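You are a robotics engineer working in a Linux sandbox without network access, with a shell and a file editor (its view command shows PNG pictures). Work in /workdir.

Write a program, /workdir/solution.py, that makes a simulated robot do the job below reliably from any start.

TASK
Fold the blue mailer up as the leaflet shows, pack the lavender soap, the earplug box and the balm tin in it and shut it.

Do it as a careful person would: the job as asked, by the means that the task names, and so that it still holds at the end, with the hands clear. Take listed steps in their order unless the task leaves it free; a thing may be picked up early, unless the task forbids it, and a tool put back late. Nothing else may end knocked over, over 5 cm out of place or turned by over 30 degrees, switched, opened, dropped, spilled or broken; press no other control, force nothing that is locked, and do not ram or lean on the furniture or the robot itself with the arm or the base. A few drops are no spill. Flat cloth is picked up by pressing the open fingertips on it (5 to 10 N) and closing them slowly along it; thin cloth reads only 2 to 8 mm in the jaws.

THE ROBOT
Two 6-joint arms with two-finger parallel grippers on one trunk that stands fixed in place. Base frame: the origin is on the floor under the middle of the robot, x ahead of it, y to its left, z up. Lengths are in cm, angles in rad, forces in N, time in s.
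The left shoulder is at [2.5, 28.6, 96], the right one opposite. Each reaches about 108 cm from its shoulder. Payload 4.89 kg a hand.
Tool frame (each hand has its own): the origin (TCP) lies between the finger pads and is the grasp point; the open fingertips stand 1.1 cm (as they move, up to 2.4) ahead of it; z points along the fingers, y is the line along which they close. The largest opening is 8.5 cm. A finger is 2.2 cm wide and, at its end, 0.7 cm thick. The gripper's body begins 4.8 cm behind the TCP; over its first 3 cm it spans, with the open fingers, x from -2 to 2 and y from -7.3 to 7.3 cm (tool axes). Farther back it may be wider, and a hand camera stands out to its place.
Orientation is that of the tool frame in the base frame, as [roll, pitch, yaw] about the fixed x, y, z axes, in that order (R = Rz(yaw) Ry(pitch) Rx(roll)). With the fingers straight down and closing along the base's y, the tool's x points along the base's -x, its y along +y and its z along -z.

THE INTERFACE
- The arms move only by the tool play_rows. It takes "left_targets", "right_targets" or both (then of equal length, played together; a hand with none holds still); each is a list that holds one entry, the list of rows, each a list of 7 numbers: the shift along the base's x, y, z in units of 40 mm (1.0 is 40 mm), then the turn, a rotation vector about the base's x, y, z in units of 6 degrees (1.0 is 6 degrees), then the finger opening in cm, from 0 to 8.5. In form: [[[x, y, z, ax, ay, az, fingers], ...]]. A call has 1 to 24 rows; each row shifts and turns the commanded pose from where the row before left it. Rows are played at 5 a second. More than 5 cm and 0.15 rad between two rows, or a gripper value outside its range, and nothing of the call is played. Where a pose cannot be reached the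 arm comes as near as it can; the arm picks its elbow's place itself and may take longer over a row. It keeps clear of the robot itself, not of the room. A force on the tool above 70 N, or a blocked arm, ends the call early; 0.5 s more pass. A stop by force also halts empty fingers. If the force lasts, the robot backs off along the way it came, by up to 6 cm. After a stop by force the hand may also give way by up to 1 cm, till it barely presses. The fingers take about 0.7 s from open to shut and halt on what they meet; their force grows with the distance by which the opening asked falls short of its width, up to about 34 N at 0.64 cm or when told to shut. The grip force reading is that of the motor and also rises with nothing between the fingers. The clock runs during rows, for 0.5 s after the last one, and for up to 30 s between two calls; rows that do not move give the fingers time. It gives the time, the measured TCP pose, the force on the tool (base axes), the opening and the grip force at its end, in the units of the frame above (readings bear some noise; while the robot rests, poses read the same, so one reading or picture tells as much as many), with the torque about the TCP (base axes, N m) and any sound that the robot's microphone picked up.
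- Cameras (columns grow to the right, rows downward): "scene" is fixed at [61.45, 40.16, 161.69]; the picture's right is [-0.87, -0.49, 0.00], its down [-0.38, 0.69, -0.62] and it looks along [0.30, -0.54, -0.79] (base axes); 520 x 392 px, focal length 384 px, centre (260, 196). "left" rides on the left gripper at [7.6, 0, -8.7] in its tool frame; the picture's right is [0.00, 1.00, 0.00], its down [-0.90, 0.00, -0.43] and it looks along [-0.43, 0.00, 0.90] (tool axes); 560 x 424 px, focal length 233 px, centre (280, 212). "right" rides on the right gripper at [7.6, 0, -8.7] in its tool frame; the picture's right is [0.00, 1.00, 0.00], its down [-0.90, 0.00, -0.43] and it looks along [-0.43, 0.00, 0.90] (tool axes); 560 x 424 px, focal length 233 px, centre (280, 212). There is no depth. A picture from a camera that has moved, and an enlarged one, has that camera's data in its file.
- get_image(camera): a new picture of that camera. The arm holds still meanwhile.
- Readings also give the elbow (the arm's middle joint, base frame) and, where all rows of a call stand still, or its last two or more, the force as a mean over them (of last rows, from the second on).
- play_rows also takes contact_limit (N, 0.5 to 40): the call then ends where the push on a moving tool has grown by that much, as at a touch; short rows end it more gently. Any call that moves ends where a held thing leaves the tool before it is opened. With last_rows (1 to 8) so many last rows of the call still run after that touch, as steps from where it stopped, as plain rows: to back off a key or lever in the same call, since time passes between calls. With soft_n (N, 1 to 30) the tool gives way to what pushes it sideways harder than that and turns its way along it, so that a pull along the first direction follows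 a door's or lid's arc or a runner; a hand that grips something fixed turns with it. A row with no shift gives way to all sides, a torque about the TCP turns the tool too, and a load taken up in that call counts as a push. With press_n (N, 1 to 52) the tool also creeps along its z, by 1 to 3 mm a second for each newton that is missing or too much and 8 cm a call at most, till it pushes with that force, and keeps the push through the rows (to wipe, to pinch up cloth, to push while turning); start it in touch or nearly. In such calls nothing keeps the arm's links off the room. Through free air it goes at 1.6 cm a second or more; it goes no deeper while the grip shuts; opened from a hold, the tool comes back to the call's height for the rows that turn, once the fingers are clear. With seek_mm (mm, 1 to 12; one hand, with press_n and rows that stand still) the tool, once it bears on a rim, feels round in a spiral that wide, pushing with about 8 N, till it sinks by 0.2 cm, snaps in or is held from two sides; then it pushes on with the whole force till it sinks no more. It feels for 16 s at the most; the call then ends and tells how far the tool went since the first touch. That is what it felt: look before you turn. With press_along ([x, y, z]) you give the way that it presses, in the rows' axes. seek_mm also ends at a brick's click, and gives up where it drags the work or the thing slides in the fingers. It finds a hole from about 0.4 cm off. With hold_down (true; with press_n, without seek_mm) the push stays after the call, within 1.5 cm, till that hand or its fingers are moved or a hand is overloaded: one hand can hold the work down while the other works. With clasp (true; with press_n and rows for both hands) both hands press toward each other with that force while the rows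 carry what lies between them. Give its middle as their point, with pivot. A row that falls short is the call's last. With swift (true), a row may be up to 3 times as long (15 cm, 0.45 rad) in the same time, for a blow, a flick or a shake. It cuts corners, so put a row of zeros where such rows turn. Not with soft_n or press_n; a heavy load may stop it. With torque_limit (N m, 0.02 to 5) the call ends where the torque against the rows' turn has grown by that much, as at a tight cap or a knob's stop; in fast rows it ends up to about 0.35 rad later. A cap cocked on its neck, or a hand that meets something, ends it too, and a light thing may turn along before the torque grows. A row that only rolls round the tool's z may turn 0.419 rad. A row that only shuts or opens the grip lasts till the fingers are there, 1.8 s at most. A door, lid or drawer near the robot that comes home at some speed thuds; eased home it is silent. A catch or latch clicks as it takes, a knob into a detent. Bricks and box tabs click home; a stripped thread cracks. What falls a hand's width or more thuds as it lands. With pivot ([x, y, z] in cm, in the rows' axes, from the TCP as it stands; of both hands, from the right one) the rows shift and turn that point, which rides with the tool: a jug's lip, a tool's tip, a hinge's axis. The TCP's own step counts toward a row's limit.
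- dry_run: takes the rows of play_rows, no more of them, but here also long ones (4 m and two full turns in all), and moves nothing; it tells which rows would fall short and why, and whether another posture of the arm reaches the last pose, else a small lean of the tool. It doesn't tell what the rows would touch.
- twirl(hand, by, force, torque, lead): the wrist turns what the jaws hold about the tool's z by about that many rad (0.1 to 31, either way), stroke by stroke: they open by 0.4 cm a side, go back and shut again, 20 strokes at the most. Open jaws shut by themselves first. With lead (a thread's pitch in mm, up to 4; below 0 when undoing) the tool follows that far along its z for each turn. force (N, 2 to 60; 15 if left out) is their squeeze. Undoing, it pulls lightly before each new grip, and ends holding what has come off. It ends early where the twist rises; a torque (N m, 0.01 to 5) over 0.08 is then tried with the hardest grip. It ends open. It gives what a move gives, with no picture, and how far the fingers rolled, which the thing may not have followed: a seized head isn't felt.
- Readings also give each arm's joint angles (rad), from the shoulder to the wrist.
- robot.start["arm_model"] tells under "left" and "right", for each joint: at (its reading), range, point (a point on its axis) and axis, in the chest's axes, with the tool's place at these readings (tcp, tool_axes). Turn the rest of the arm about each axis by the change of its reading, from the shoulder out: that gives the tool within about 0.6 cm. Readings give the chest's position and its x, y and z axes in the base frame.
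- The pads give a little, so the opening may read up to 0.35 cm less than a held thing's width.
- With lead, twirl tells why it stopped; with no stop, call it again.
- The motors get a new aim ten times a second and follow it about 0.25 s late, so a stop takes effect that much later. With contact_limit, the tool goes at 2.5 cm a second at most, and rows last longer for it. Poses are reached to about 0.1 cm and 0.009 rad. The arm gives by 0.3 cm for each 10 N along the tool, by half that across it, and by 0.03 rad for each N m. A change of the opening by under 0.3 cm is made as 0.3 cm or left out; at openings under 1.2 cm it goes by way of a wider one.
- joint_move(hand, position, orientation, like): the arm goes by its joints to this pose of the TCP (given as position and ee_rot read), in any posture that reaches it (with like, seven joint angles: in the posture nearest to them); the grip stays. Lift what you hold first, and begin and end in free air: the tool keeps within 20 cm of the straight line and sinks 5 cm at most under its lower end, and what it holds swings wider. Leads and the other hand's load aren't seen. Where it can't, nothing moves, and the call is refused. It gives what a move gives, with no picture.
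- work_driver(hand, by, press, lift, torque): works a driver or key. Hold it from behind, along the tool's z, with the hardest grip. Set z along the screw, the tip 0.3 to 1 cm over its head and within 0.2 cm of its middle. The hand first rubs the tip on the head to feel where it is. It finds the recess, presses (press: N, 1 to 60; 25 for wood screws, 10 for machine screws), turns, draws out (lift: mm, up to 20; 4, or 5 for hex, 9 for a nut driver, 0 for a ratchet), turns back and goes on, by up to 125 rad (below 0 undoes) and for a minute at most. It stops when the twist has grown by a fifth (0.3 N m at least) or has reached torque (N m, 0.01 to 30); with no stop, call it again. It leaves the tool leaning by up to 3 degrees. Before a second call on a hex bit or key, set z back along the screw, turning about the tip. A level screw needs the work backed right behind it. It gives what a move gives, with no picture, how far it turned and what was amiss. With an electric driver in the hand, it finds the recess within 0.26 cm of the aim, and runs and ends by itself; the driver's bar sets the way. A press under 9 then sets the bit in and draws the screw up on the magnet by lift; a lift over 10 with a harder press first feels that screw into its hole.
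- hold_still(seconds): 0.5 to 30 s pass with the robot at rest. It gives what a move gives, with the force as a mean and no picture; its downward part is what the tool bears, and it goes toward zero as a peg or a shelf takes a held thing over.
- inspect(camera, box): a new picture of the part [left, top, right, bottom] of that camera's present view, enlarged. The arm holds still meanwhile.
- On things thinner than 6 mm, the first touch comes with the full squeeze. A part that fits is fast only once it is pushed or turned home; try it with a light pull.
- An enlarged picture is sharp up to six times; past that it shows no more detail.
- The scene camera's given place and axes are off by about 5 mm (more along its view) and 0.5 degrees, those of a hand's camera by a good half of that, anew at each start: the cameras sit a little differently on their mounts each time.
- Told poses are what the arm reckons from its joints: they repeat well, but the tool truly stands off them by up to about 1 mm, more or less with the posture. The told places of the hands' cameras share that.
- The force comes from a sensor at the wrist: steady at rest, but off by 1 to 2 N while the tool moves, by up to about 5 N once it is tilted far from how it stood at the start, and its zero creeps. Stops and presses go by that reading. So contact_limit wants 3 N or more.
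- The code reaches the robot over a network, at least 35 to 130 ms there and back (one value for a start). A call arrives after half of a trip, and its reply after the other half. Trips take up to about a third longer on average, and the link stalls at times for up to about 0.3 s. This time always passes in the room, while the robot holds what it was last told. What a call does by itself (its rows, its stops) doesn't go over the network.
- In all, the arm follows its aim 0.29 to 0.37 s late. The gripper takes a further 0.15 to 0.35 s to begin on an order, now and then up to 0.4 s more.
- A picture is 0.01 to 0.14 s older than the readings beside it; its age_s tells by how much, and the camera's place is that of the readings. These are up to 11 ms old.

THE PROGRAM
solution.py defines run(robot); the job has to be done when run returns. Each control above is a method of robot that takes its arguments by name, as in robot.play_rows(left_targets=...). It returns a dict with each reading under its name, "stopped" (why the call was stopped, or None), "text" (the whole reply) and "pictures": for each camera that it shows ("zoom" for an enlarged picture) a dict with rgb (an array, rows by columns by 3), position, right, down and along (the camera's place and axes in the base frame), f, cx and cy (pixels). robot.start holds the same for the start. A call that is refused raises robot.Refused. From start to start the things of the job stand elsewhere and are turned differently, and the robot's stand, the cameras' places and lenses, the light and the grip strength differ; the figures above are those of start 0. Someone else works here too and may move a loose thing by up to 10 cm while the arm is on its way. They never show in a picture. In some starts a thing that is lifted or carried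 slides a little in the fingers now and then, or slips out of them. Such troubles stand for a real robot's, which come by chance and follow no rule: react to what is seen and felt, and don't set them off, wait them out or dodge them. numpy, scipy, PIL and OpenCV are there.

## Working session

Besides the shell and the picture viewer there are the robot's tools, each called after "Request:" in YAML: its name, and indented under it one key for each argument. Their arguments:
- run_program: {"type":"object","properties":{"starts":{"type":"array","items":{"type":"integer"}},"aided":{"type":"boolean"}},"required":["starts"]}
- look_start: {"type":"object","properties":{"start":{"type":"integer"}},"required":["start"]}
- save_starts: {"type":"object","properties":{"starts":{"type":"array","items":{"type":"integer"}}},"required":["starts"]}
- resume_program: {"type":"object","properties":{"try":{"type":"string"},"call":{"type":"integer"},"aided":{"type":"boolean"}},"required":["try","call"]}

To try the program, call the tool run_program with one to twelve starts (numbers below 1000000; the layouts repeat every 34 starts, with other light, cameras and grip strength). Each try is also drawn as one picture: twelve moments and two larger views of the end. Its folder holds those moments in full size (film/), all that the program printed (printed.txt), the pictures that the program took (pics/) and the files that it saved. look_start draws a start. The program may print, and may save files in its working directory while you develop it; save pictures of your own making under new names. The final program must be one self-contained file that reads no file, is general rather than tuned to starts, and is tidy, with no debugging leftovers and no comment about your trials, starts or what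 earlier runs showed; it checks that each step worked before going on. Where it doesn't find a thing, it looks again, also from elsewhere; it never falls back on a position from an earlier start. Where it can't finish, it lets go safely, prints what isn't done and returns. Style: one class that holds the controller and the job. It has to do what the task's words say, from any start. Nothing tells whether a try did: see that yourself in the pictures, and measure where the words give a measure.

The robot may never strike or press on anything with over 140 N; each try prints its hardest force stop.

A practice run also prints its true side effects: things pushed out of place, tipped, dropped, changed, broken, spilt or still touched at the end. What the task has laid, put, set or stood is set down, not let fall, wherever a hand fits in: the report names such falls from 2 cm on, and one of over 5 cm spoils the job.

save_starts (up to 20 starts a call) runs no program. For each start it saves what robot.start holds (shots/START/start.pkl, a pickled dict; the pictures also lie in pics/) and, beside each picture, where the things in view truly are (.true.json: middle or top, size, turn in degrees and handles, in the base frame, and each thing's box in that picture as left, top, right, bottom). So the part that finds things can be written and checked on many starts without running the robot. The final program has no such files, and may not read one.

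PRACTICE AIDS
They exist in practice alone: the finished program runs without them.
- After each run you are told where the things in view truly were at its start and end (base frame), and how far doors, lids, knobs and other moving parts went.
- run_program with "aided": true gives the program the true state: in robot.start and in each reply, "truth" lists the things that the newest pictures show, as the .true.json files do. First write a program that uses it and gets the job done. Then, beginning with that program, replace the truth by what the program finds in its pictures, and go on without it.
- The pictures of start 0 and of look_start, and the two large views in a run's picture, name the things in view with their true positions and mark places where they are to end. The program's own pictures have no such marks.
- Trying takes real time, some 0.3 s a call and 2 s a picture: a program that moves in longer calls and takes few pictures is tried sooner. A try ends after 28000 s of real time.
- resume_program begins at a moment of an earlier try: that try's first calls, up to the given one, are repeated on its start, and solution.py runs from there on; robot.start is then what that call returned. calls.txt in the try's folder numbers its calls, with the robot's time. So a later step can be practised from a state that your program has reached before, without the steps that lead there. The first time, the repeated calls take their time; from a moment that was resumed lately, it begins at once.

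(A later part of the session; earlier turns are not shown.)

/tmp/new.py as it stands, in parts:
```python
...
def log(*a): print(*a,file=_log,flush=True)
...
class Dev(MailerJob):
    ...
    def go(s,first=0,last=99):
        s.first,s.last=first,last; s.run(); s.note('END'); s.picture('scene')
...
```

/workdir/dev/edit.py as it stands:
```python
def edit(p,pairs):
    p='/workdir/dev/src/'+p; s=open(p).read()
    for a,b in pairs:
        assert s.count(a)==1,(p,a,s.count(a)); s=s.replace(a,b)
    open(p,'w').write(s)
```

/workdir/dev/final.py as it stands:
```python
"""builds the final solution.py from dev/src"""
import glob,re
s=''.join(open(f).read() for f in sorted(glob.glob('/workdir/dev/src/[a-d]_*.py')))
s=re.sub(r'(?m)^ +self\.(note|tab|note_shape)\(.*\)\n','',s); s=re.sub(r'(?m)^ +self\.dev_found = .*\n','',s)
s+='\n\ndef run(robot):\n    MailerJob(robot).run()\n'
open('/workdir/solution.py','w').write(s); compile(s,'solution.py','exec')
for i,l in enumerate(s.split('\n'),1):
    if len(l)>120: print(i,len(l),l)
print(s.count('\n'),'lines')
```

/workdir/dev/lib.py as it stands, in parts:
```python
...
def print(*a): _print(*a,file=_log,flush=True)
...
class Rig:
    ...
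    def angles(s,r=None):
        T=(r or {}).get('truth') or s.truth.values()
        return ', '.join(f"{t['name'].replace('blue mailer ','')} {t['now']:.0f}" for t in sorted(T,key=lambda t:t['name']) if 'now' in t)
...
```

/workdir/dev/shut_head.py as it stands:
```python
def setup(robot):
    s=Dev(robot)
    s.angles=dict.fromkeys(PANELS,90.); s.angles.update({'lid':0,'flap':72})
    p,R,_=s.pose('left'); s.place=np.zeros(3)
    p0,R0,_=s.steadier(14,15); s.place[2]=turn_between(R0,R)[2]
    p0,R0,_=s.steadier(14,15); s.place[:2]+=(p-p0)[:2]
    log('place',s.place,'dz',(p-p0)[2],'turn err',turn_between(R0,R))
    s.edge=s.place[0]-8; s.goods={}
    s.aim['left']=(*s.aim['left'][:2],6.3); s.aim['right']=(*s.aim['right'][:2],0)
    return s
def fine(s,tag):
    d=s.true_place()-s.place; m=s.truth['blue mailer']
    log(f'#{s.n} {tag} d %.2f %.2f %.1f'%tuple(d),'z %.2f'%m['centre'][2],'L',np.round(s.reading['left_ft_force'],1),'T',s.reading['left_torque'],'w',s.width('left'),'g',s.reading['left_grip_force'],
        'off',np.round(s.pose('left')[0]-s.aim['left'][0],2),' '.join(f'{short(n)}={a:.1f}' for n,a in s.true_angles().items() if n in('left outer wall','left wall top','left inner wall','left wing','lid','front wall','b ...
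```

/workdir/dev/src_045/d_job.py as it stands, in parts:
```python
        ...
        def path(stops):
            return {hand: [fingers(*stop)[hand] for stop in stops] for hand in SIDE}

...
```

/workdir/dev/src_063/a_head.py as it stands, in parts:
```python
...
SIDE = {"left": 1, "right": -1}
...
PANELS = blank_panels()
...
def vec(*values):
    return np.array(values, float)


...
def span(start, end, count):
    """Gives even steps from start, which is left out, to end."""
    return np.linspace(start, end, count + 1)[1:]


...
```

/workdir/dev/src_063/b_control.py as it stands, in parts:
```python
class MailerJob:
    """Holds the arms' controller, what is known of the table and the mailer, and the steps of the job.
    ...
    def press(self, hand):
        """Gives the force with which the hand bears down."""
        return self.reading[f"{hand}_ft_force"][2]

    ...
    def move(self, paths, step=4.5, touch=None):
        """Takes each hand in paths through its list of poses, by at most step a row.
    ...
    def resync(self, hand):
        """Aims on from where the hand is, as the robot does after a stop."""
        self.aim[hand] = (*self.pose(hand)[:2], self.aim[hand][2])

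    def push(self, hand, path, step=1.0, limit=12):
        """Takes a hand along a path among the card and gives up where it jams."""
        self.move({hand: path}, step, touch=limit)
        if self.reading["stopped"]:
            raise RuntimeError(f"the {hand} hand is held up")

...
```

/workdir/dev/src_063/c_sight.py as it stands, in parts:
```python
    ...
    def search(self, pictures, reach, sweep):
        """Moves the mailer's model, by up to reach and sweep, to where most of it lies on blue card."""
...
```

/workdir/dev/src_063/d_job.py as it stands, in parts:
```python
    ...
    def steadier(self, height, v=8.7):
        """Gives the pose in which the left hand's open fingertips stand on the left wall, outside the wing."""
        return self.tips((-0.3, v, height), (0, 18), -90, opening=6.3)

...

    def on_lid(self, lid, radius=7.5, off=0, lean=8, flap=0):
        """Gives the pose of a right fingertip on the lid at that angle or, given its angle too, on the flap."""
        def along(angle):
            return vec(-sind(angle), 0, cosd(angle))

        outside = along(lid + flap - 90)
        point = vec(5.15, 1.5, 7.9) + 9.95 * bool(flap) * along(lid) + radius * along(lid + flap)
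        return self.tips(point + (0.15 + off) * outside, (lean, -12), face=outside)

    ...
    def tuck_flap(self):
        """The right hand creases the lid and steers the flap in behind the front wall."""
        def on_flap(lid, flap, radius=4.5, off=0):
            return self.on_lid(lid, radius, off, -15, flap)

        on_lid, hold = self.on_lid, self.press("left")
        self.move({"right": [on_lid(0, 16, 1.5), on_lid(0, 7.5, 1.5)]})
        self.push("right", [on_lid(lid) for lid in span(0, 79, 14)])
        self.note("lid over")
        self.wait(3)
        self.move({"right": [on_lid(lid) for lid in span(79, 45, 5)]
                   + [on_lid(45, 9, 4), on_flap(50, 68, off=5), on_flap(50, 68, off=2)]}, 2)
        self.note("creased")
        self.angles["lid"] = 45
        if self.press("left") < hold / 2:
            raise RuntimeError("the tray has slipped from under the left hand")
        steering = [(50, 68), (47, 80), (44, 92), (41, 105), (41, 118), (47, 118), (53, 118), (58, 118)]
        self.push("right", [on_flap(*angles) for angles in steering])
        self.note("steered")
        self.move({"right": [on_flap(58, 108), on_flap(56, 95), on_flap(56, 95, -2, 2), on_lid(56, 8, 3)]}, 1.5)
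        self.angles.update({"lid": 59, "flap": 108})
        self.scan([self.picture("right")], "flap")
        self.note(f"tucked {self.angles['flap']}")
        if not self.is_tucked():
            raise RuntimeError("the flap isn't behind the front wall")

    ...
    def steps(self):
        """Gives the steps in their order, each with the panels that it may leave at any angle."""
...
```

```bash
cd /workdir && cat > /tmp/e.py <<'EOF'
import sys
sys.path.insert(0, 'dev')
from edit import edit
edit('b_control.py', [
('''                lost_hold = re.search(r"row (\\d+).*left the tool", str(reply["stopped"]))
                if lost_hold:  # as happens whenever card comes out from between the fingers
''', '''                lost_hold = re.search(r"row (\\d+)(.*)left the tool", str(reply["stopped"]))
                if lost_hold:  # as happens whenever card comes out from between the fingers
                    for hand in SIDE:
                        if hand in lost_hold[2] and hand not in paths:
                            self.renew_push(hand)
'''),
('''    def push(self, hand, path, step=1.0, limit=12):
''', '''    def renew_push(self, hand):
        """Takes a resting hand back to its aim after a stop, which has ended its push."""
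        aim = self.aim[hand]
        self.resync(hand)
        self.move({hand: [aim]}, 0.5)

    def push(self, hand, path, step=1.0, limit=12):
'''),
])
edit('d_job.py', [
('''    def on_lid(self, lid, radius=7.5, off=0, lean=8, flap=0):
''', '''    def push_steadied(self, path):
        """Pushes with the right hand, provided that the left one still holds the tray down."""
        if self.press("left") < 6:
            raise RuntimeError("the tray has slipped from under the left hand")
        self.push("right", path)

    def on_lid(self, lid, radius=7.5, off=0, lean=8, flap=0):
'''),
('''        on_lid, hold = self.on_lid, self.press("left")
''', '''        on_lid = self.on_lid
'''),
('''        self.push("right", [on_lid(lid) for lid in span(0, 79, 14)])
''', '''        for stage in np.array_split(span(0, 79, 14), 4):
            self.push_steadied([on_lid(lid) for lid in stage])
'''),
('''        if self.press("left") < hold / 2:
            raise RuntimeError("the tray has slipped from under the left hand")
''', ''),
('''        self.push("right", [on_flap(*angles) for angles in steering])
''', '''        self.push_steadied([on_flap(*angles) for angles in steering])
'''),
])
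EOF
python3 /tmp/e.py && cat dev/shut_head.py - <<'EOF' | dev/mk2.sh
class Late(Dev):
    """the first move is answered with the stop that the resumed call had"""
    fake=True
    def call(s,control,**k):
        if s.fake and control=='play_rows':
            s.fake=False; log('faked'); return s.robot.start
        return super().call(control,**k)
    def steady_tray(s):
        if not s.fake: super().steady_tray()
    def leave_wall(s,hand):
        if not s.fake: super().leave_wall(hand)
    def look(s,*a,**k):
        if not s.fake: super().look(*a,**k)
def run(robot):
    s=Late(robot)
    s.angles=dict.fromkeys(PANELS,90.); s.angles.update({'lid':0,'flap':72})
    s.place=vec(69.79,-10.06,-0.63); s.edge=61.8; s.goods={}
    s.aim['left']=s.steadier(6.9); s.aim['right']=(*s.aim['right'][:2],0)
    s.go(13)
EOF
python3 -c "
import sys; sys.path.insert(0,'/workdir')
import os; os.chdir('/tmp'); import solution as S
class R: start={'left_position':[0,0,0],'right_position':[0,0,0],'left_ee_rot':[0,0,0],'right_ee_rot':[0,0,0],'left_gripper_width':0,'right_gripper_width':0}
print([x[0] for x in S.MailerJob(R).steps()][13:])"
```

```text
['shut the lid']
```

Request:
resume_program:
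  try: "063_start570"
  call: 279
  aided: true

```text
start 570: the program ran to its end; ended at 692 s after 95 calls; force stops 0; side effects: none; picture: runs/067_start570/film.png
truly, at the start (base frame, cm): blue mailer middle [74.5, -19.3, 74.1], turned -108.0 degrees; lavender soap middle [90.4, 14.8, 75.8], turned 71.0 degrees; blue mailer inside top [74.8, -19.4, 74.3], turned -108.0 degrees; earplug box middle [82.1, 17.7, 75.7], turned 71.0 degrees; balm tin middle [84.8, -56.5, 75.7], turned 52.0 degrees; blue mailer right inner wall middle [68.0, -38.7, 74.1], turned to 0.0 degrees (shut 90.0, open 0.0); blue mailer right wall top middle [69.3, -34.8, 74.1], turned to 0.0 degrees (shut 90.0, open 0.0); blue mailer right front ear middle [62.8, -26.2, 74.1], turned to -0.0 degrees (shut 90.0, open 0.0); blue mailer right outer wall middle [70.6, -30.9, 74.1], turned to -0.0 degrees (shut 90.0, open 0.0); blue mailer left front ear middle [69.3, -6.7, 74.1], turned to -0.0 degrees (shut 90.0, open 0.0); blue mailer right back ear middle [79.6, -31.8, 74.1], turned to -0.0 degrees (shut 90.0, open 0.0); blue mailer front wall middle [66.0, -16.5, 74.1], turned to 0.0 degrees (shut 90.0, open 0.0); blue mailer left inner wall middle [80.9, 0.1, 74.2], turned to -0.0 degrees (shut 90.0, open 0.0); blue mailer left wall top middle [79.6, -3.7, 74.2], turned to 0.0 degrees (shut 90.0, open 0.0); blue mailer left outer wall middle [78.3, -7.7, 74.2], turned to 0.0 degrees (shut 90.0, open 0.0); long cork mat middle [86.4, 16.2, 74.4], turned 161.0 degrees
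truly, at the end (base frame, cm): blue mailer left wall top middle [70.3, -2.2, 81.8], turned to 91.9 degrees (shut 90.0, open 0.0); blue mailer left outer wall middle [70.3, -1.9, 78.0], turned to 89.7 degrees (shut 90.0, open 0.0); blue mailer left lid wing middle [70.4, -3.1, 79.0], turned to 91.1 degrees (shut 90.0, open 0.0); blue mailer right wall top middle [70.0, -18.3, 81.8], turned to 91.5 degrees (shut 90.0, open 0.0); long cork mat middle [86.4, 16.2, 74.4], turned 161.0 degrees; blue mailer right outer wall middle [70.0, -18.6, 78.0], turned to 89.7 degrees (shut 90.0, open 0.0); blue mailer lid middle [70.2, -10.2, 81.9], turned to 88.9 degrees (shut 90.0, open 0.0); blue mailer right lid wing middle [70.2, -17.4, 79.0], turned to 91.0 degrees (shut 90.0, open 0.0); small cork mat middle [84.8, -56.5, 74.4], turned 142.0 degrees; blue mailer front wall middle [65.0, -10.2, 78.0], turned to 89.4 degrees (shut 90.0, open 0.0); blue mailer back wall middle [75.2, -10.3, 78.0], turned to 90.9 degrees (shut 90.0, open 0.0)
truly, parts that move: blue mailer right inner wall turns from 90 (shut) to 0 (open) degrees: 0 at the start, 0 to 87.9 on the way, 87.9 at the end; blue mailer right wall top turns from 90 (shut) to 0 (open) degrees: 0 at the start, 0 to 91.6 on the way, 91.5 at the end; blue mailer right front ear turns from 90 (shut) to 0 (open) degrees: -0 at the start, -0 to 89.5 on the way, 89.5 at the end; blue mailer right outer wall turns from 90 (shut) to 0 (open) degrees: -0 at the start, -0 to 89.7 on the way, 89.7 at the end; blue mailer left front ear turns from 90 (shut) to 0 (open) degrees: -0 at the start, -0 to 90 on the way, 90 at the end; blue mailer right back ear turns from 90 (shut) to 0 (open) degrees: -0 at the start, -0 to -0 on the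 way, -0 at the end; blue mailer front wall turns from 90 (shut) to 0 (open) degrees: 0 at the start, 0 to 90.4 on the way, 89.4 at the end; blue mailer left inner wall turns from 90 (shut) to 0 (open) degrees: -0 at the start, -0 to 87.6 on the way, 87.6 at the end
Couldn't shut the lid: the mailer isn't seen as it should be.
While clearing the hands: the mailer isn't seen as it should be.
Couldn't shut the lid: the mailer isn't seen as it should be.
While clearing the hands: the mailer isn't seen as it should be.
Couldn't shut the lid: the mailer isn't seen as it should be.
While clearing the hands: the mailer isn't seen as it should be.
Couldn't shut the lid: the mailer isn't seen as it should be.
While clearing the hands: the mailer isn't seen as it should be.
Not done: shut the lid.
```

```bash
cd /workdir && r=$(ls -d runs/* | tail -1) && echo $r && cut -c1-220 $r/log.txt; cp solution.py /tmp/late.py; cp dev/final_063.py solution.py
```

```text
runs/067_start570
== shut  #0
faked
#6 t=601 lid over | L=76 F=72 LWg=91 RWg=91 | d 0.3 -0.1 -0 | L -3 0 16 w6.36 R 1 2 1 w0.00
#8 t=608 creased | L=45 F=72 LWg=91 RWg=91 | d 0.3 -0.1 -0 | L -3 0 16 w6.40 R -2 1 -0 w0.00
#9 t=612 steered | L=60 F=110 LWg=91 RWg=91 | d 0.3 -0.1 -0 | L -3 0 16 w6.36 R -3 0 0 w0.00
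#11 t=616 tucked 108 | L=60 F=108 LWg=91 RWg=91 | d 0.3 -0.1 -0 | L -4 0 16 w6.40 R -0 1 0 w0.00
#14 t=621 pressed | L=89 F=91 LWg=91 RWg=91 | d 0.3 -0.1 -0 | L -3 0 16 w6.36 R 0 1 2 w0.00
   #17 stopped in row 4 (left hand): the held thing left the tool; the commanded pose is now the measured one 
   share 0.31
   share 0.38
   share 0.50
   share 0.66
   share 0.59
   share 0.42
#31 t=652 TROUBLE the mailer isn't seen as it should be | L=89 F=91 LWg=91 RWg=91 | d -1.7 2.7 -0 | L -1 0 1 w0.00 R -2 4 -0 w0.00
   share 0.61
   share 0.43
   share 0.63
   share 0.42
   share 0.64
   share 0.43
   share 0.62
   share 0.62
   share 0.62
   share 0.60
   share 0.64
   share 0.62
#49 t=663 TROUBLE the mailer isn't seen as it should be | L=89 F=91 LWg=91 RWg=91 | d -1.8 2.4 -1 | L -1 0 0 w0.00 R -1 4 0 w0.00
   share 0.62
   share 0.40
   share 0.62
   share 0.44
   share 0.58
   share 0.43
   share 0.64
   share 0.61
   share 0.62
   share 0.60
   share 0.63
   share 0.60
#67 t=674 TROUBLE the mailer isn't seen as it should be | L=89 F=91 LWg=91 RWg=91 | d -1.8 2.6 -0 | L -0 -0 -0 w0.00 R -1 4 0 w0.00
   share 0.60
   share 0.44
   share 0.59
   share 0.40
   share 0.61
   share 0.54
   share 0.65
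   share 0.61
   share 0.63
   share 0.62
   share 0.63
   share 0.59
#85 t=685 TROUBLE the mailer isn't seen as it should be | L=89 F=91 LWg=91 RWg=91 | d -1.8 2.5 -0 | L -0 0 -0 w0.00 R -2 4 0 w0.00
   share 0.62
   share 0.43
   share 0.61
   share 0.46
   share 0.64
   share 0.42
#94 t=691 END | L=89 F=91 LWg=91 RWg=91 | d -1.7 2.6 -0 | L -0 -0 -0 w0.00 R -2 3 1 w0.00
```

```bash
cd /workdir && sed -i "s/s.angles.update({'lid':0,'flap':72})/s.angles.update({'base':0,'lid':0,'flap':72})/" dev/shut_head.py /tmp/late.py && cp /tmp/late.py solution.py && cat >> solution.py <<'EOF'
Late.renew_push=lambda s,hand: log('not renewed')
EOF
tail -12 solution.py
```

```text
        if not s.fake: super().steady_tray()
    def leave_wall(s,hand):
        if not s.fake: super().leave_wall(hand)
    def look(s,*a,**k):
        if not s.fake: super().look(*a,**k)
def run(robot):
    s=Late(robot)
    s.angles=dict.fromkeys(PANELS,90.); s.angles.update({'base':0,'lid':0,'flap':72})
    s.place=vec(69.79,-10.06,-0.63); s.edge=61.8; s.goods={}
    s.aim['left']=s.steadier(6.9); s.aim['right']=(*s.aim['right'][:2],0)
    s.go(13)
Late.renew_push=lambda s,hand: log('not renewed')
```

Request:
resume_program:
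  try: "063_start570"
  call: 279
  aided: true

```text
start 570: the program ran to its end; ended at 801 s after 106 calls; force stops 0; side effects: none; picture: runs/068_start570/film.png
truly, at the start (base frame, cm): blue mailer middle [74.5, -19.3, 74.1], turned -108.0 degrees; lavender soap middle [90.4, 14.8, 75.8], turned 71.0 degrees; blue mailer inside top [74.8, -19.4, 74.3], turned -108.0 degrees; earplug box middle [82.1, 17.7, 75.7], turned 71.0 degrees; balm tin middle [84.8, -56.5, 75.7], turned 52.0 degrees; blue mailer right inner wall middle [68.0, -38.7, 74.1], turned to 0.0 degrees (shut 90.0, open 0.0); blue mailer right wall top middle [69.3, -34.8, 74.1], turned to 0.0 degrees (shut 90.0, open 0.0); blue mailer right front ear middle [62.8, -26.2, 74.1], turned to -0.0 degrees (shut 90.0, open 0.0); blue mailer right outer wall middle [70.6, -30.9, 74.1], turned to -0.0 degrees (shut 90.0, open 0.0); blue mailer left front ear middle [69.3, -6.7, 74.1], turned to -0.0 degrees (shut 90.0, open 0.0); blue mailer right back ear middle [79.6, -31.8, 74.1], turned to -0.0 degrees (shut 90.0, open 0.0); blue mailer front wall middle [66.0, -16.5, 74.1], turned to 0.0 degrees (shut 90.0, open 0.0); blue mailer left inner wall middle [80.9, 0.1, 74.2], turned to -0.0 degrees (shut 90.0, open 0.0); blue mailer left wall top middle [79.6, -3.7, 74.2], turned to 0.0 degrees (shut 90.0, open 0.0); blue mailer left outer wall middle [78.3, -7.7, 74.2], turned to 0.0 degrees (shut 90.0, open 0.0); long cork mat middle [86.4, 16.2, 74.4], turned 161.0 degrees
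truly, at the end (base frame, cm): blue mailer right wall top middle [70.2, -19.6, 81.8], turned to 91.5 degrees (shut 90.0, open 0.0); blue mailer left wall top middle [70.8, -3.6, 81.8], turned to 91.8 degrees (shut 90.0, open 0.0); blue mailer right outer wall middle [70.2, -20.0, 78.0], turned to 89.7 degrees (shut 90.0, open 0.0); blue mailer left outer wall middle [70.8, -3.3, 78.0], turned to 89.7 degrees (shut 90.0, open 0.0); blue mailer right lid wing middle [70.4, -18.8, 79.0], turned to 90.9 degrees (shut 90.0, open 0.0); blue mailer left lid wing middle [71.0, -4.5, 79.0], turned to 91.0 degrees (shut 90.0, open 0.0); blue mailer right inner wall middle [70.2, -19.3, 78.1], turned to 88.0 degrees (shut 90.0, open 0.0); blue mailer left inner wall middle [70.8, -4.0, 78.1], turned to 87.6 degrees (shut 90.0, open 0.0); long cork mat middle [86.4, 16.2, 74.4], turned 161.0 degrees; blue mailer lid middle [70.5, -11.6, 81.8], turned to 89.3 degrees (shut 90.0, open 0.0); small cork mat middle [84.8, -56.5, 74.4], turned 142.0 degrees; blue mailer front wall middle [65.3, -11.4, 78.0], turned to 89.4 degrees (shut 90.0, open 0.0); blue mailer back wall middle [75.6, -11.8, 78.0], turned to 90.9 degrees (shut 90.0, open 0.0)
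truly, parts that move: blue mailer right inner wall turns from 90 (shut) to 0 (open) degrees: 0 at the start, 0 to 88 on the way, 88 at the end; blue mailer right wall top turns from 90 (shut) to 0 (open) degrees: 0 at the start, 0 to 91.6 on the way, 91.5 at the end; blue mailer right front ear turns from 90 (shut) to 0 (open) degrees: -0 at the start, -0 to 89.5 on the way, 89.5 at the end; blue mailer right outer wall turns from 90 (shut) to 0 (open) degrees: -0 at the start, -0 to 89.7 on the way, 89.7 at the end; blue mailer left front ear turns from 90 (shut) to 0 (open) degrees: -0 at the start, -0 to 90.1 on the way, 90 at the end; blue mailer right back ear turns from 90 (shut) to 0 (open) degrees: -0 at the start, -0 to -0 on the way, -0 at the end; blue mailer front wall turns from 90 (shut) to 0 (open) degrees: 0 at the start, 0 to 90.9 on the way, 89.4 at the end; blue mailer left inner wall turns from 90 (shut) to 0 (open) degrees: -0 at the start, -0 to 87.7 on the way, 87.6 at the end
Couldn't shut the lid: the tray has slipped from under the left hand.
Couldn't shut the lid: the right hand is held up.
Couldn't shut the lid: the tray has slipped from under the left hand.
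The mailer is folded, packed and shut.
```

```bash
cd /workdir && r=$(ls -d runs/* | tail -1) && echo $r && cut -c1-200 $r/log.txt; cp dev/final_063.py solution.py
```

```text
runs/068_start570
== shut  #0
faked
not renewed
#1 t=591 TROUBLE the tray has slipped from under the left hand | F=72 LWg=91 RWg=91 | d 0.3 -0.1 -0 | L -0 1 0 w6.36 R 0 1 0 w0.00
   share 0.91
#11 t=609 look F=76 | F=72 LWg=91 RWg=91 | d 0.3 -0.1 -0 | L -0 0 -0 w0.00 R -1 4 0 w0.00
   share 0.94
#14 t=611 look F=76 | F=72 LWg=91 RWg=91 | d 0.3 -0.0 -0 | L -0 0 0 w0.00 R -2 4 -0 w0.00
#17 t=618 confirm 40/49 | F=72 LWg=91 RWg=91 | d 0.3 -0.0 -0 | L -0 0 1 w6.36 R -0 2 -0 w0.00
#19 t=622 squared | F=72 LWg=91 RWg=91 | d 0.3 -0.0 -0 | L -1 1 0 w6.36 R -1 1 -0 w0.00
#21 t=626 held | F=72 LWg=91 RWg=91 | d 0.6 -0.1 -0 | L -2 2 15 w6.31 R -1 1 -1 w0.00
#22 t=627 held | F=72 LWg=91 RWg=91 | d 0.6 -0.1 -0 | L -3 0 21 w6.45 R -1 2 -0 w0.00
#27 t=637 lid over | L=77 F=72 LWg=91 RWg=91 | d 0.6 -0.1 -1 | L -2 0 20 w6.45 R -0 1 2 w0.00
#29 t=645 creased | L=45 F=72 LWg=91 RWg=91 | d 0.6 -0.1 -1 | L -2 0 21 w6.45 R -2 1 -0 w0.00
   #30 stopped in row 11 (right hand): touch; the commanded pose now lies on the row's line, as far along as the tool got 
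#30 t=649 TROUBLE the right hand is held up | L=49 F=108 LWg=91 RWg=91 | d 0.6 -0.1 -1 | L -2 1 5 w6.25 R -3 -1 -0 w0.00
   share 0.96
#40 t=668 look L=47 F=74 | L=43 F=74 LWg=91 RWg=91 | d 0.4 0.0 1 | L -0 -1 0 w0.00 R -1 4 0 w0.00
   share 0.97
#43 t=670 look L=47 F=74 | L=43 F=74 LWg=91 RWg=91 | d 0.4 0.0 1 | L -0 -0 0 w0.00 R -2 4 1 w0.00
#46 t=677 confirm 45/61 | L=43 F=74 LWg=91 RWg=91 | d 0.4 0.0 1 | L -1 0 0 w6.36 R -1 1 -1 w0.00
#48 t=681 squared | L=43 F=74 LWg=91 RWg=91 | d 0.3 -0.1 -0 | L -0 0 -0 w6.36 R -1 2 -0 w0.00
#50 t=685 held | L=43 F=74 LWg=91 RWg=91 | d 0.3 -0.1 -0 | L -4 1 16 w6.31 R -1 1 -1 w0.00
#51 t=686 held | L=43 F=74 LWg=91 RWg=91 | d 0.3 -0.1 -0 | L -2 0 19 w6.31 R -1 2 -0 w0.00
#56 t=696 lid over | L=76 F=74 LWg=91 RWg=91 | d 0.3 -0.1 -0 | L -2 0 19 w6.31 R 1 1 2 w0.00
   #58 stopped in row 17 (left hand): the held thing left the tool; the commanded pose is now the measured one 
not renewed
#59 t=705 creased | L=46 F=74 LWg=91 RWg=91 | d 0.4 -0.2 -0 | L -1 -0 3 w6.20 R -2 0 -0 w0.00
#59 t=705 TROUBLE the tray has slipped from under the left hand | L=46 F=74 LWg=91 RWg=91 | d 0.4 -0.2 -0 | L -1 -0 3 w6.20 R -2 0 -0 w0.00
   #64 stopped in row 3 (left hand): the held thing left the tool; the commanded pose is now the measured one 
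   share 0.96
#70 t=725 look L=49 F=74 | L=46 F=74 LWg=91 RWg=91 | d 0.3 -0.1 0 | L -1 -0 1 w0.00 R -2 3 0 w0.00
   share 0.96
#73 t=726 look L=49 F=74 | L=46 F=74 LWg=91 RWg=91 | d 0.3 -0.1 0 | L -1 0 0 w0.00 R -2 4 0 w0.00
#76 t=733 confirm 41/57 | L=46 F=74 LWg=91 RWg=91 | d 0.3 -0.1 0 | L -1 0 1 w6.31 R -1 1 -0 w0.00
#78 t=737 squared | L=46 F=74 LWg=91 RWg=91 | d 0.3 -0.0 0 | L -1 1 0 w6.31 R -1 2 0 w0.00
#80 t=741 held | L=46 F=74 LWg=91 RWg=91 | d 0.4 -0.0 0 | L -1 0 15 w5.72 R -1 2 0 w0.00
#81 t=742 held | L=46 F=74 LWg=91 RWg=91 | d 0.4 -0.0 0 | L -3 0 19 w6.51 R -1 1 0 w0.00
#86 t=753 lid over | L=76 F=74 LWg=91 RWg=91 | d 0.4 -0.0 0 | L -3 0 19 w6.45 R 0 2 2 w0.00
#88 t=760 creased | L=46 F=74 LWg=91 RWg=91 | d 0.4 -0.0 0 | L -3 1 20 w6.45 R -2 1 0 w0.00
#89 t=764 steered | L=59 F=110 LWg=91 RWg=91 | d 0.4 -0.0 0 | L -2 1 19 w6.45 R -3 1 0 w0.00
#91 t=768 tucked 108 | L=58 F=109 LWg=91 RWg=91 | d 0.4 -0.0 0 | L -3 0 19 w6.45 R 0 2 0 w0.00
#94 t=773 pressed | L=89 F=90 LWg=91 RWg=91 | d 0.4 -0.0 0 | L -3 0 19 w6.45 R -1 1 2 w0.00
   #97 stopped in row 5 (left hand): the held thing left the tool; the commanded pose is now the measured one 
   share 0.88
#105 t=800 look L=118 | L=89 F=90 LWg=91 RWg=91 | d 0.4 0.2 0 | L -1 -0 -0 w0.00 R -2 3 0 w0.00
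#105 t=800 END | L=89 F=90 LWg=91 RWg=91 | d 0.4 0.2 0 | L -1 -0 -0 w0.00 R -2 3 0 w0.00
```

```bash
cd /workdir && python3 dev/final.py && cp solution.py dev/final_069.py && rm -rf dev/src_069 && cp -r dev/src dev/src_069 && awk 'length>120' solution.py; grep -n "note\|dev_\|\.tab(\|open(\|pickle\|truth" solution.py; diff dev/final_063.py solution.py
```

```text
1572 lines
440c440
<                 lost_hold = re.search(r"row (\d+).*left the tool", str(reply["stopped"]))
---
>                 lost_hold = re.search(r"row (\d+)(.*)left the tool", str(reply["stopped"]))
441a442,444
>                     for hand in SIDE:
>                         if hand in lost_hold[2] and hand not in paths:
>                             self.renew_push(hand)
454a458,463
>     def renew_push(self, hand):
>         """Takes a resting hand back to its aim after a stop, which has ended its push."""
>         aim = self.aim[hand]
>         self.resync(hand)
>         self.move({hand: [aim]}, 0.5)
> 
1459a1469,1474
>     def push_steadied(self, path):
>         """Pushes with the right hand, provided that the left one still holds the tray down."""
>         if self.press("left") < 6:
>             raise RuntimeError("the tray has slipped from under the left hand")
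>         self.push("right", path)
> 
1477c1492
<         on_lid, hold = self.on_lid, self.press("left")
---
>         on_lid = self.on_lid
1479c1494,1495
<         self.push("right", [on_lid(lid) for lid in span(0, 79, 14)])
---
>         for stage in np.array_split(span(0, 79, 14), 4):
>             self.push_steadied([on_lid(lid) for lid in stage])
1484,1485d1499
<         if self.press("left") < hold / 2:
<             raise RuntimeError("the tray has slipped from under the left hand")
1487c1501
<         self.push("right", [on_flap(*angles) for angles in steering])
---
>         self.push_steadied([on_flap(*angles) for angles in steering])
```

Request:
run_program:
  starts: [421,431,612,615,618,621,625,628,635,638,641,645]

```text
start 421: the program ran to its end; ended at 628 s after 302 calls; force stops 0; side effects: none; picture: runs/069_start421/film.png
truly, at the start (base frame, cm): blue mailer middle [73.4, 0.0, 74.1], turned -113.0 degrees; lavender soap middle [69.1, 31.4, 75.8], turned -102.0 degrees; blue mailer inside top [73.8, -0.1, 74.3], turned -113.0 degrees; earplug box middle [77.7, 29.6, 75.7], turned -102.0 degrees; balm tin middle [78.0, -41.7, 75.7], turned -164.0 degrees; blue mailer right inner wall middle [65.5, -18.9, 74.1], turned to 0.0 degrees (shut 90.0, open 0.0); blue mailer right wall top middle [67.1, -15.1, 74.1], turned to 0.0 degrees (shut 90.0, open 0.0); blue mailer right outer wall middle [68.7, -11.2, 74.1], turned to -0.0 degrees (shut 90.0, open 0.0); blue mailer right back ear middle [77.6, -12.9, 74.1], turned to -0.0 degrees (shut 90.0, open 0.0); small cork mat middle [78.0, -41.7, 74.4], turned -74.0 degrees; long cork mat middle [73.2, 30.5, 74.4], turned -12.0 degrees; blue mailer right lid wing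 middle [85.9, -16.1, 74.1], turned to 0.0 degrees (shut 90.0, open 0.0); blue mailer right front ear middle [61.3, -6.0, 74.1], turned to -0.0 degrees (shut 90.0, open 0.0); blue mailer back wall middle [81.7, -3.5, 74.1], turned to -0.0 degrees (shut 90.0, open 0.0); blue mailer left inner wall middle [81.3, 18.9, 74.2], turned to -0.0 degrees (shut 90.0, open 0.0); blue mailer lid middle [89.9, -6.9, 74.1], turned to -0.0 degrees (shut 90.0, open 0.0)
truly, at the end (base frame, cm): blue mailer left wall top middle [65.0, 4.0, 81.8], turned to 92.2 degrees (shut 90.0, open 0.0); blue mailer right wall top middle [64.7, -12.1, 81.8], turned to 91.3 degrees (shut 90.0, open 0.0); long cork mat middle [73.2, 30.5, 74.4], turned -12.0 degrees; blue mailer left outer wall middle [65.0, 4.3, 78.0], turned to 89.7 degrees (shut 90.0, open 0.0); blue mailer right outer wall middle [64.6, -12.4, 78.0], turned to 89.7 degrees (shut 90.0, open 0.0); blue mailer right lid wing middle [64.9, -11.2, 79.0], turned to 90.8 degrees (shut 90.0, open 0.0); blue mailer left lid wing middle [65.2, 3.0, 79.0], turned to 92.3 degrees (shut 90.0, open 0.0); blue mailer left inner wall middle [65.0, 3.6, 78.1], turned to 87.2 degrees (shut 90.0, open 0.0); blue mailer right inner wall middle [64.7, -11.7, 78.1], turned to 88.2 degrees (shut 90.0, open 0.0); small cork mat middle [78.0, -41.7, 74.4], turned -74.0 degrees; blue mailer lid middle [64.9, -4.1, 81.8], turned to 89.8 degrees (shut 90.0, open 0.0); blue mailer front wall middle [59.6, -3.9, 78.0], turned to 89.3 degrees (shut 90.0, open 0.0); blue mailer back wall middle [69.9, -4.2, 78.0], turned to 90.9 degrees (shut 90.0, open 0.0)
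truly, parts that move: blue mailer right inner wall turns from 90 (shut) to 0 (open) degrees: 0 at the start, -0.1 to 109.3 on the way, 88.2 at the end; blue mailer right wall top turns from 90 (shut) to 0 (open) degrees: 0 at the start, 0 to 94.8 on the way, 91.3 at the end; blue mailer right outer wall turns from 90 (shut) to 0 (open) degrees: -0 at the start, -0 to 90.3 on the way, 89.7 at the end; blue mailer right back ear turns from 90 (shut) to 0 (open) degrees: -0 at the start, -0.9 to 169.7 on the way, 89.5 at the end; blue mailer right lid wing turns from 90 (shut) to 0 (open) degrees: 0 at the start, 0 to 160 on the way, 90.8 at the end; blue mailer right front ear turns from 90 (shut) to 0 (open) degrees: -0 at the start, -2.1 to 172 on the way, 89.5 at the end; blue mailer back wall turns from 90 (shut) to 0 (open) degrees: -0 at the start, -0.9 to 134.8 on the way, 90.9 at the end; blue mailer left inner wall turns from 90 (shut) to 0 (open) degrees: -0 at the start, -0 to 106.3 on the way, 87.2 at the end
The mailer is folded, packed and shut.

start 431: the program ran to its end; ended at 680 s after 311 calls; force stops 0; side effects: none; picture: runs/069_start431/film.png
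truly, at the start (base frame, cm): blue mailer middle [75.9, -14.5, 74.1], turned -115.0 degrees; lavender soap middle [73.8, 18.9, 75.8], turned 170.0 degrees; blue mailer inside top [76.3, -14.7, 74.3], turned -115.0 degrees; earplug box middle [72.3, 10.3, 75.7], turned 170.0 degrees; balm tin middle [75.3, -53.6, 75.7], turned -11.0 degrees; long cork mat middle [73.1, 14.8, 74.4], turned -100.0 degrees; blue mailer right inner wall middle [67.2, -33.0, 74.1], turned to 0.0 degrees (shut 90.0, open 0.0); blue mailer right wall top middle [68.9, -29.3, 74.1], turned to 0.0 degrees (shut 90.0, open 0.0); blue mailer right outer wall middle [70.7, -25.6, 74.1], turned to -0.0 degrees (shut 90.0, open 0.0); blue mailer right front ear middle [63.5, -20.0, 74.1], turned to -0.0 degrees (shut 90.0, open 0.0); blue mailer left front ear middle [72.3, -1.5, 74.1], turned to -0.0 degrees (shut 90.0, open 0.0); blue mailer right back ear middle [79.5, -27.6, 74.1], turned to -0.0 degrees (shut 90.0, open 0.0); small cork mat middle [75.3, -53.6, 74.4], turned 79.0 degrees; blue mailer left inner wall middle [84.7, 4.0, 74.2], turned to -0.0 degrees (shut 90.0, open 0.0); blue mailer left wall top middle [82.9, 0.3, 74.2], turned to 0.0 degrees (shut 90.0, open 0.0); blue mailer front wall middle [67.8, -10.7, 74.1], turned to 0.0 degrees (shut 90.0, open 0.0)
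truly, at the end (base frame, cm): long cork mat middle [73.1, 14.8, 74.4], turned -100.0 degrees; blue mailer right wall top middle [69.8, -21.3, 81.8], turned to 93.1 degrees (shut 90.0, open 0.0); blue mailer left wall top middle [69.7, -5.2, 81.8], turned to 91.7 degrees (shut 90.0, open 0.0); small cork mat middle [75.3, -53.6, 74.4], turned 79.0 degrees; blue mailer right outer wall middle [69.8, -21.6, 78.0], turned to 89.7 degrees (shut 90.0, open 0.0); blue mailer left outer wall middle [69.7, -4.9, 78.0], turned to 89.7 degrees (shut 90.0, open 0.0); blue mailer right lid wing middle [70.1, -20.4, 78.9], turned to 90.6 degrees (shut 90.0, open 0.0); blue mailer left lid wing middle [70.0, -6.1, 78.9], turned to 90.2 degrees (shut 90.0, open 0.0); blue mailer right inner wall middle [69.8, -20.9, 78.1], turned to 86.3 degrees (shut 90.0, open 0.0); blue mailer left inner wall middle [69.7, -5.6, 78.1], turned to 87.7 degrees (shut 90.0, open 0.0); blue mailer lid middle [69.8, -13.3, 81.7], turned to 90.6 degrees (shut 90.0, open 0.0); blue mailer front wall middle [64.6, -13.3, 78.0], turned to 89.3 degrees (shut 90.0, open 0.0); blue mailer back wall middle [74.9, -13.2, 78.0], turned to 91.0 degrees (shut 90.0, open 0.0)
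truly, parts that move: blue mailer right inner wall turns from 90 (shut) to 0 (open) degrees: 0 at the start, 0 to 109.1 on the way, 86.3 at the end; blue mailer right wall top turns from 90 (shut) to 0 (open) degrees: 0 at the start, 0 to 99 on the way, 93.1 at the end; blue mailer right outer wall turns from 90 (shut) to 0 (open) degrees: -0 at the start, -0 to 90.4 on the way, 89.7 at the end; blue mailer right front ear turns from 90 (shut) to 0 (open) degrees: -0 at the start, -1.4 to 172 on the way, 89.5 at the end; blue mailer left front ear turns from 90 (shut) to 0 (open) degrees: -0 at the start, -1.4 to 167 on the way, 89.5 at the end; blue mailer right back ear turns from 90 (shut) to 0 (open) degrees: -0 at the start, -2.1 to 172 on the way, 89.5 at the end; blue mailer left inner wall turns from 90 (shut) to 0 (open) degrees: -0 at the start, -0 to 108.7 on the way, 87.7 at the end; blue mailer left wall top turns from 90 (shut) to 0 (open) degrees: 0 at the start, 0 to 99.2 on the way, 91.7 at the end
The mailer is folded, packed and shut.

start 612: the program ran to its end; ended at 705 s after 349 calls; force stops 0; side effects: none; picture: runs/069_start612/film.png
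truly, at the start (base frame, cm): blue mailer middle [73.2, -20.7, 74.1], turned -59.0 degrees; lavender soap middle [79.3, 15.7, 75.8], turned 108.0 degrees; blue mailer inside top [73.6, -20.5, 74.3], turned -59.0 degrees; earplug box middle [70.9, 12.9, 75.7], turned 108.0 degrees; balm tin middle [92.3, -51.3, 75.7], turned 12.0 degrees; blue mailer front wall middle [65.5, -25.3, 74.1], turned to 0.0 degrees (shut 90.0, open 0.0); blue mailer right front ear middle [70.9, -34.1, 74.1], turned to -0.0 degrees (shut 90.0, open 0.0); blue mailer left inner wall middle [62.7, -3.1, 74.2], turned to -0.0 degrees (shut 90.0, open 0.0); blue mailer left front ear middle [60.3, -16.4, 74.1], turned to -0.0 degrees (shut 90.0, open 0.0); blue mailer left wall top middle [64.8, -6.6, 74.2], turned to 0.0 degrees (shut 90.0, open 0.0); long cork mat middle [75.3, 14.4, 74.4], turned -162.0 degrees; blue mailer right outer wall middle [79.5, -31.1, 74.1], turned to -0.0 degrees (shut 90.0, open 0.0); blue mailer left outer wall middle [67.0, -10.2, 74.2], turned to 0.0 degrees (shut 90.0, open 0.0); blue mailer right wall top middle [81.7, -34.7, 74.1], turned to 0.0 degrees (shut 90.0, open 0.0); blue mailer left back ear middle [75.5, -7.3, 74.1], turned to 0.0 degrees (shut 90.0, open 0.0); blue mailer right inner wall middle [83.8, -38.2, 74.1], turned to 0.0 degrees (shut 90.0, open 0.0)
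truly, at the end (base frame, cm): long cork mat middle [75.3, 14.4, 74.4], turned -162.0 degrees; blue mailer left wall top middle [69.9, -4.4, 81.9], turned to 90.3 degrees (shut 90.0, open 0.0); blue mailer right wall top middle [69.7, -20.5, 81.8], turned to 90.8 degrees (shut 90.0, open 0.0); blue mailer left outer wall middle [69.9, -4.1, 78.0], turned to 89.7 degrees (shut 90.0, open 0.0); blue mailer right outer wall middle [69.7, -20.8, 78.0], turned to 89.7 degrees (shut 90.0, open 0.0); blue mailer left lid wing middle [70.0, -5.3, 79.0], turned to 90.8 degrees (shut 90.0, open 0.0); blue mailer right lid wing middle [69.9, -19.6, 79.0], turned to 90.8 degrees (shut 90.0, open 0.0); blue mailer left inner wall middle [69.9, -4.8, 78.1], turned to 89.2 degrees (shut 90.0, open 0.0); blue mailer right inner wall middle [69.7, -20.1, 78.1], turned to 88.6 degrees (shut 90.0, open 0.0); blue mailer lid middle [69.8, -12.5, 81.8], turned to 89.1 degrees (shut 90.0, open 0.0); blue mailer front wall middle [64.6, -12.4, 78.0], turned to 89.3 degrees (shut 90.0, open 0.0); blue mailer back wall middle [74.9, -12.5, 78.0], turned to 91.0 degrees (shut 90.0, open 0.0); small cork mat middle [92.3, -51.3, 74.4], turned 102.0 degrees
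truly, parts that move: blue mailer front wall turns from 90 (shut) to 0 (open) degrees: 0 at the start, -6.2 to 134 on the way, 89.3 at the end; blue mailer right front ear turns from 90 (shut) to 0 (open) degrees: -0 at the start, -0 to 172 on the way, 89.5 at the end; blue mailer left inner wall turns from 90 (shut) to 0 (open) degrees: -0 at the start, -0 to 108.7 on the way, 89.2 at the end; blue mailer left front ear turns from 90 (shut) to 0 (open) degrees: -0 at the start, -0 to 166.9 on the way, 89.5 at the end; blue mailer left wall top turns from 90 (shut) to 0 (open) degrees: 0 at the start, 0 to 99.4 on the way, 90.3 at the end; blue mailer right outer wall turns from 90 (shut) to 0 (open) degrees: -0 at the start, -0 to 90.3 on the way, 89.7 at the end; blue mailer left outer wall turns from 90 (shut) to 0 (open) degrees: 0 at the start, 0 to 90.3 on the way, 89.7 at the end; blue mailer right wall top turns from 90 (shut) to 0 (open) degrees: 0 at the start, 0 to 98.7 on the way, 90.8 at the end
Couldn't pack the earplug box: the earplug box has slipped out.
The mailer is folded, packed and shut.

start 615: the program ran to its end; ended at 628 s after 302 calls; force stops 0; side effects: none; picture: runs/069_start615/film.png
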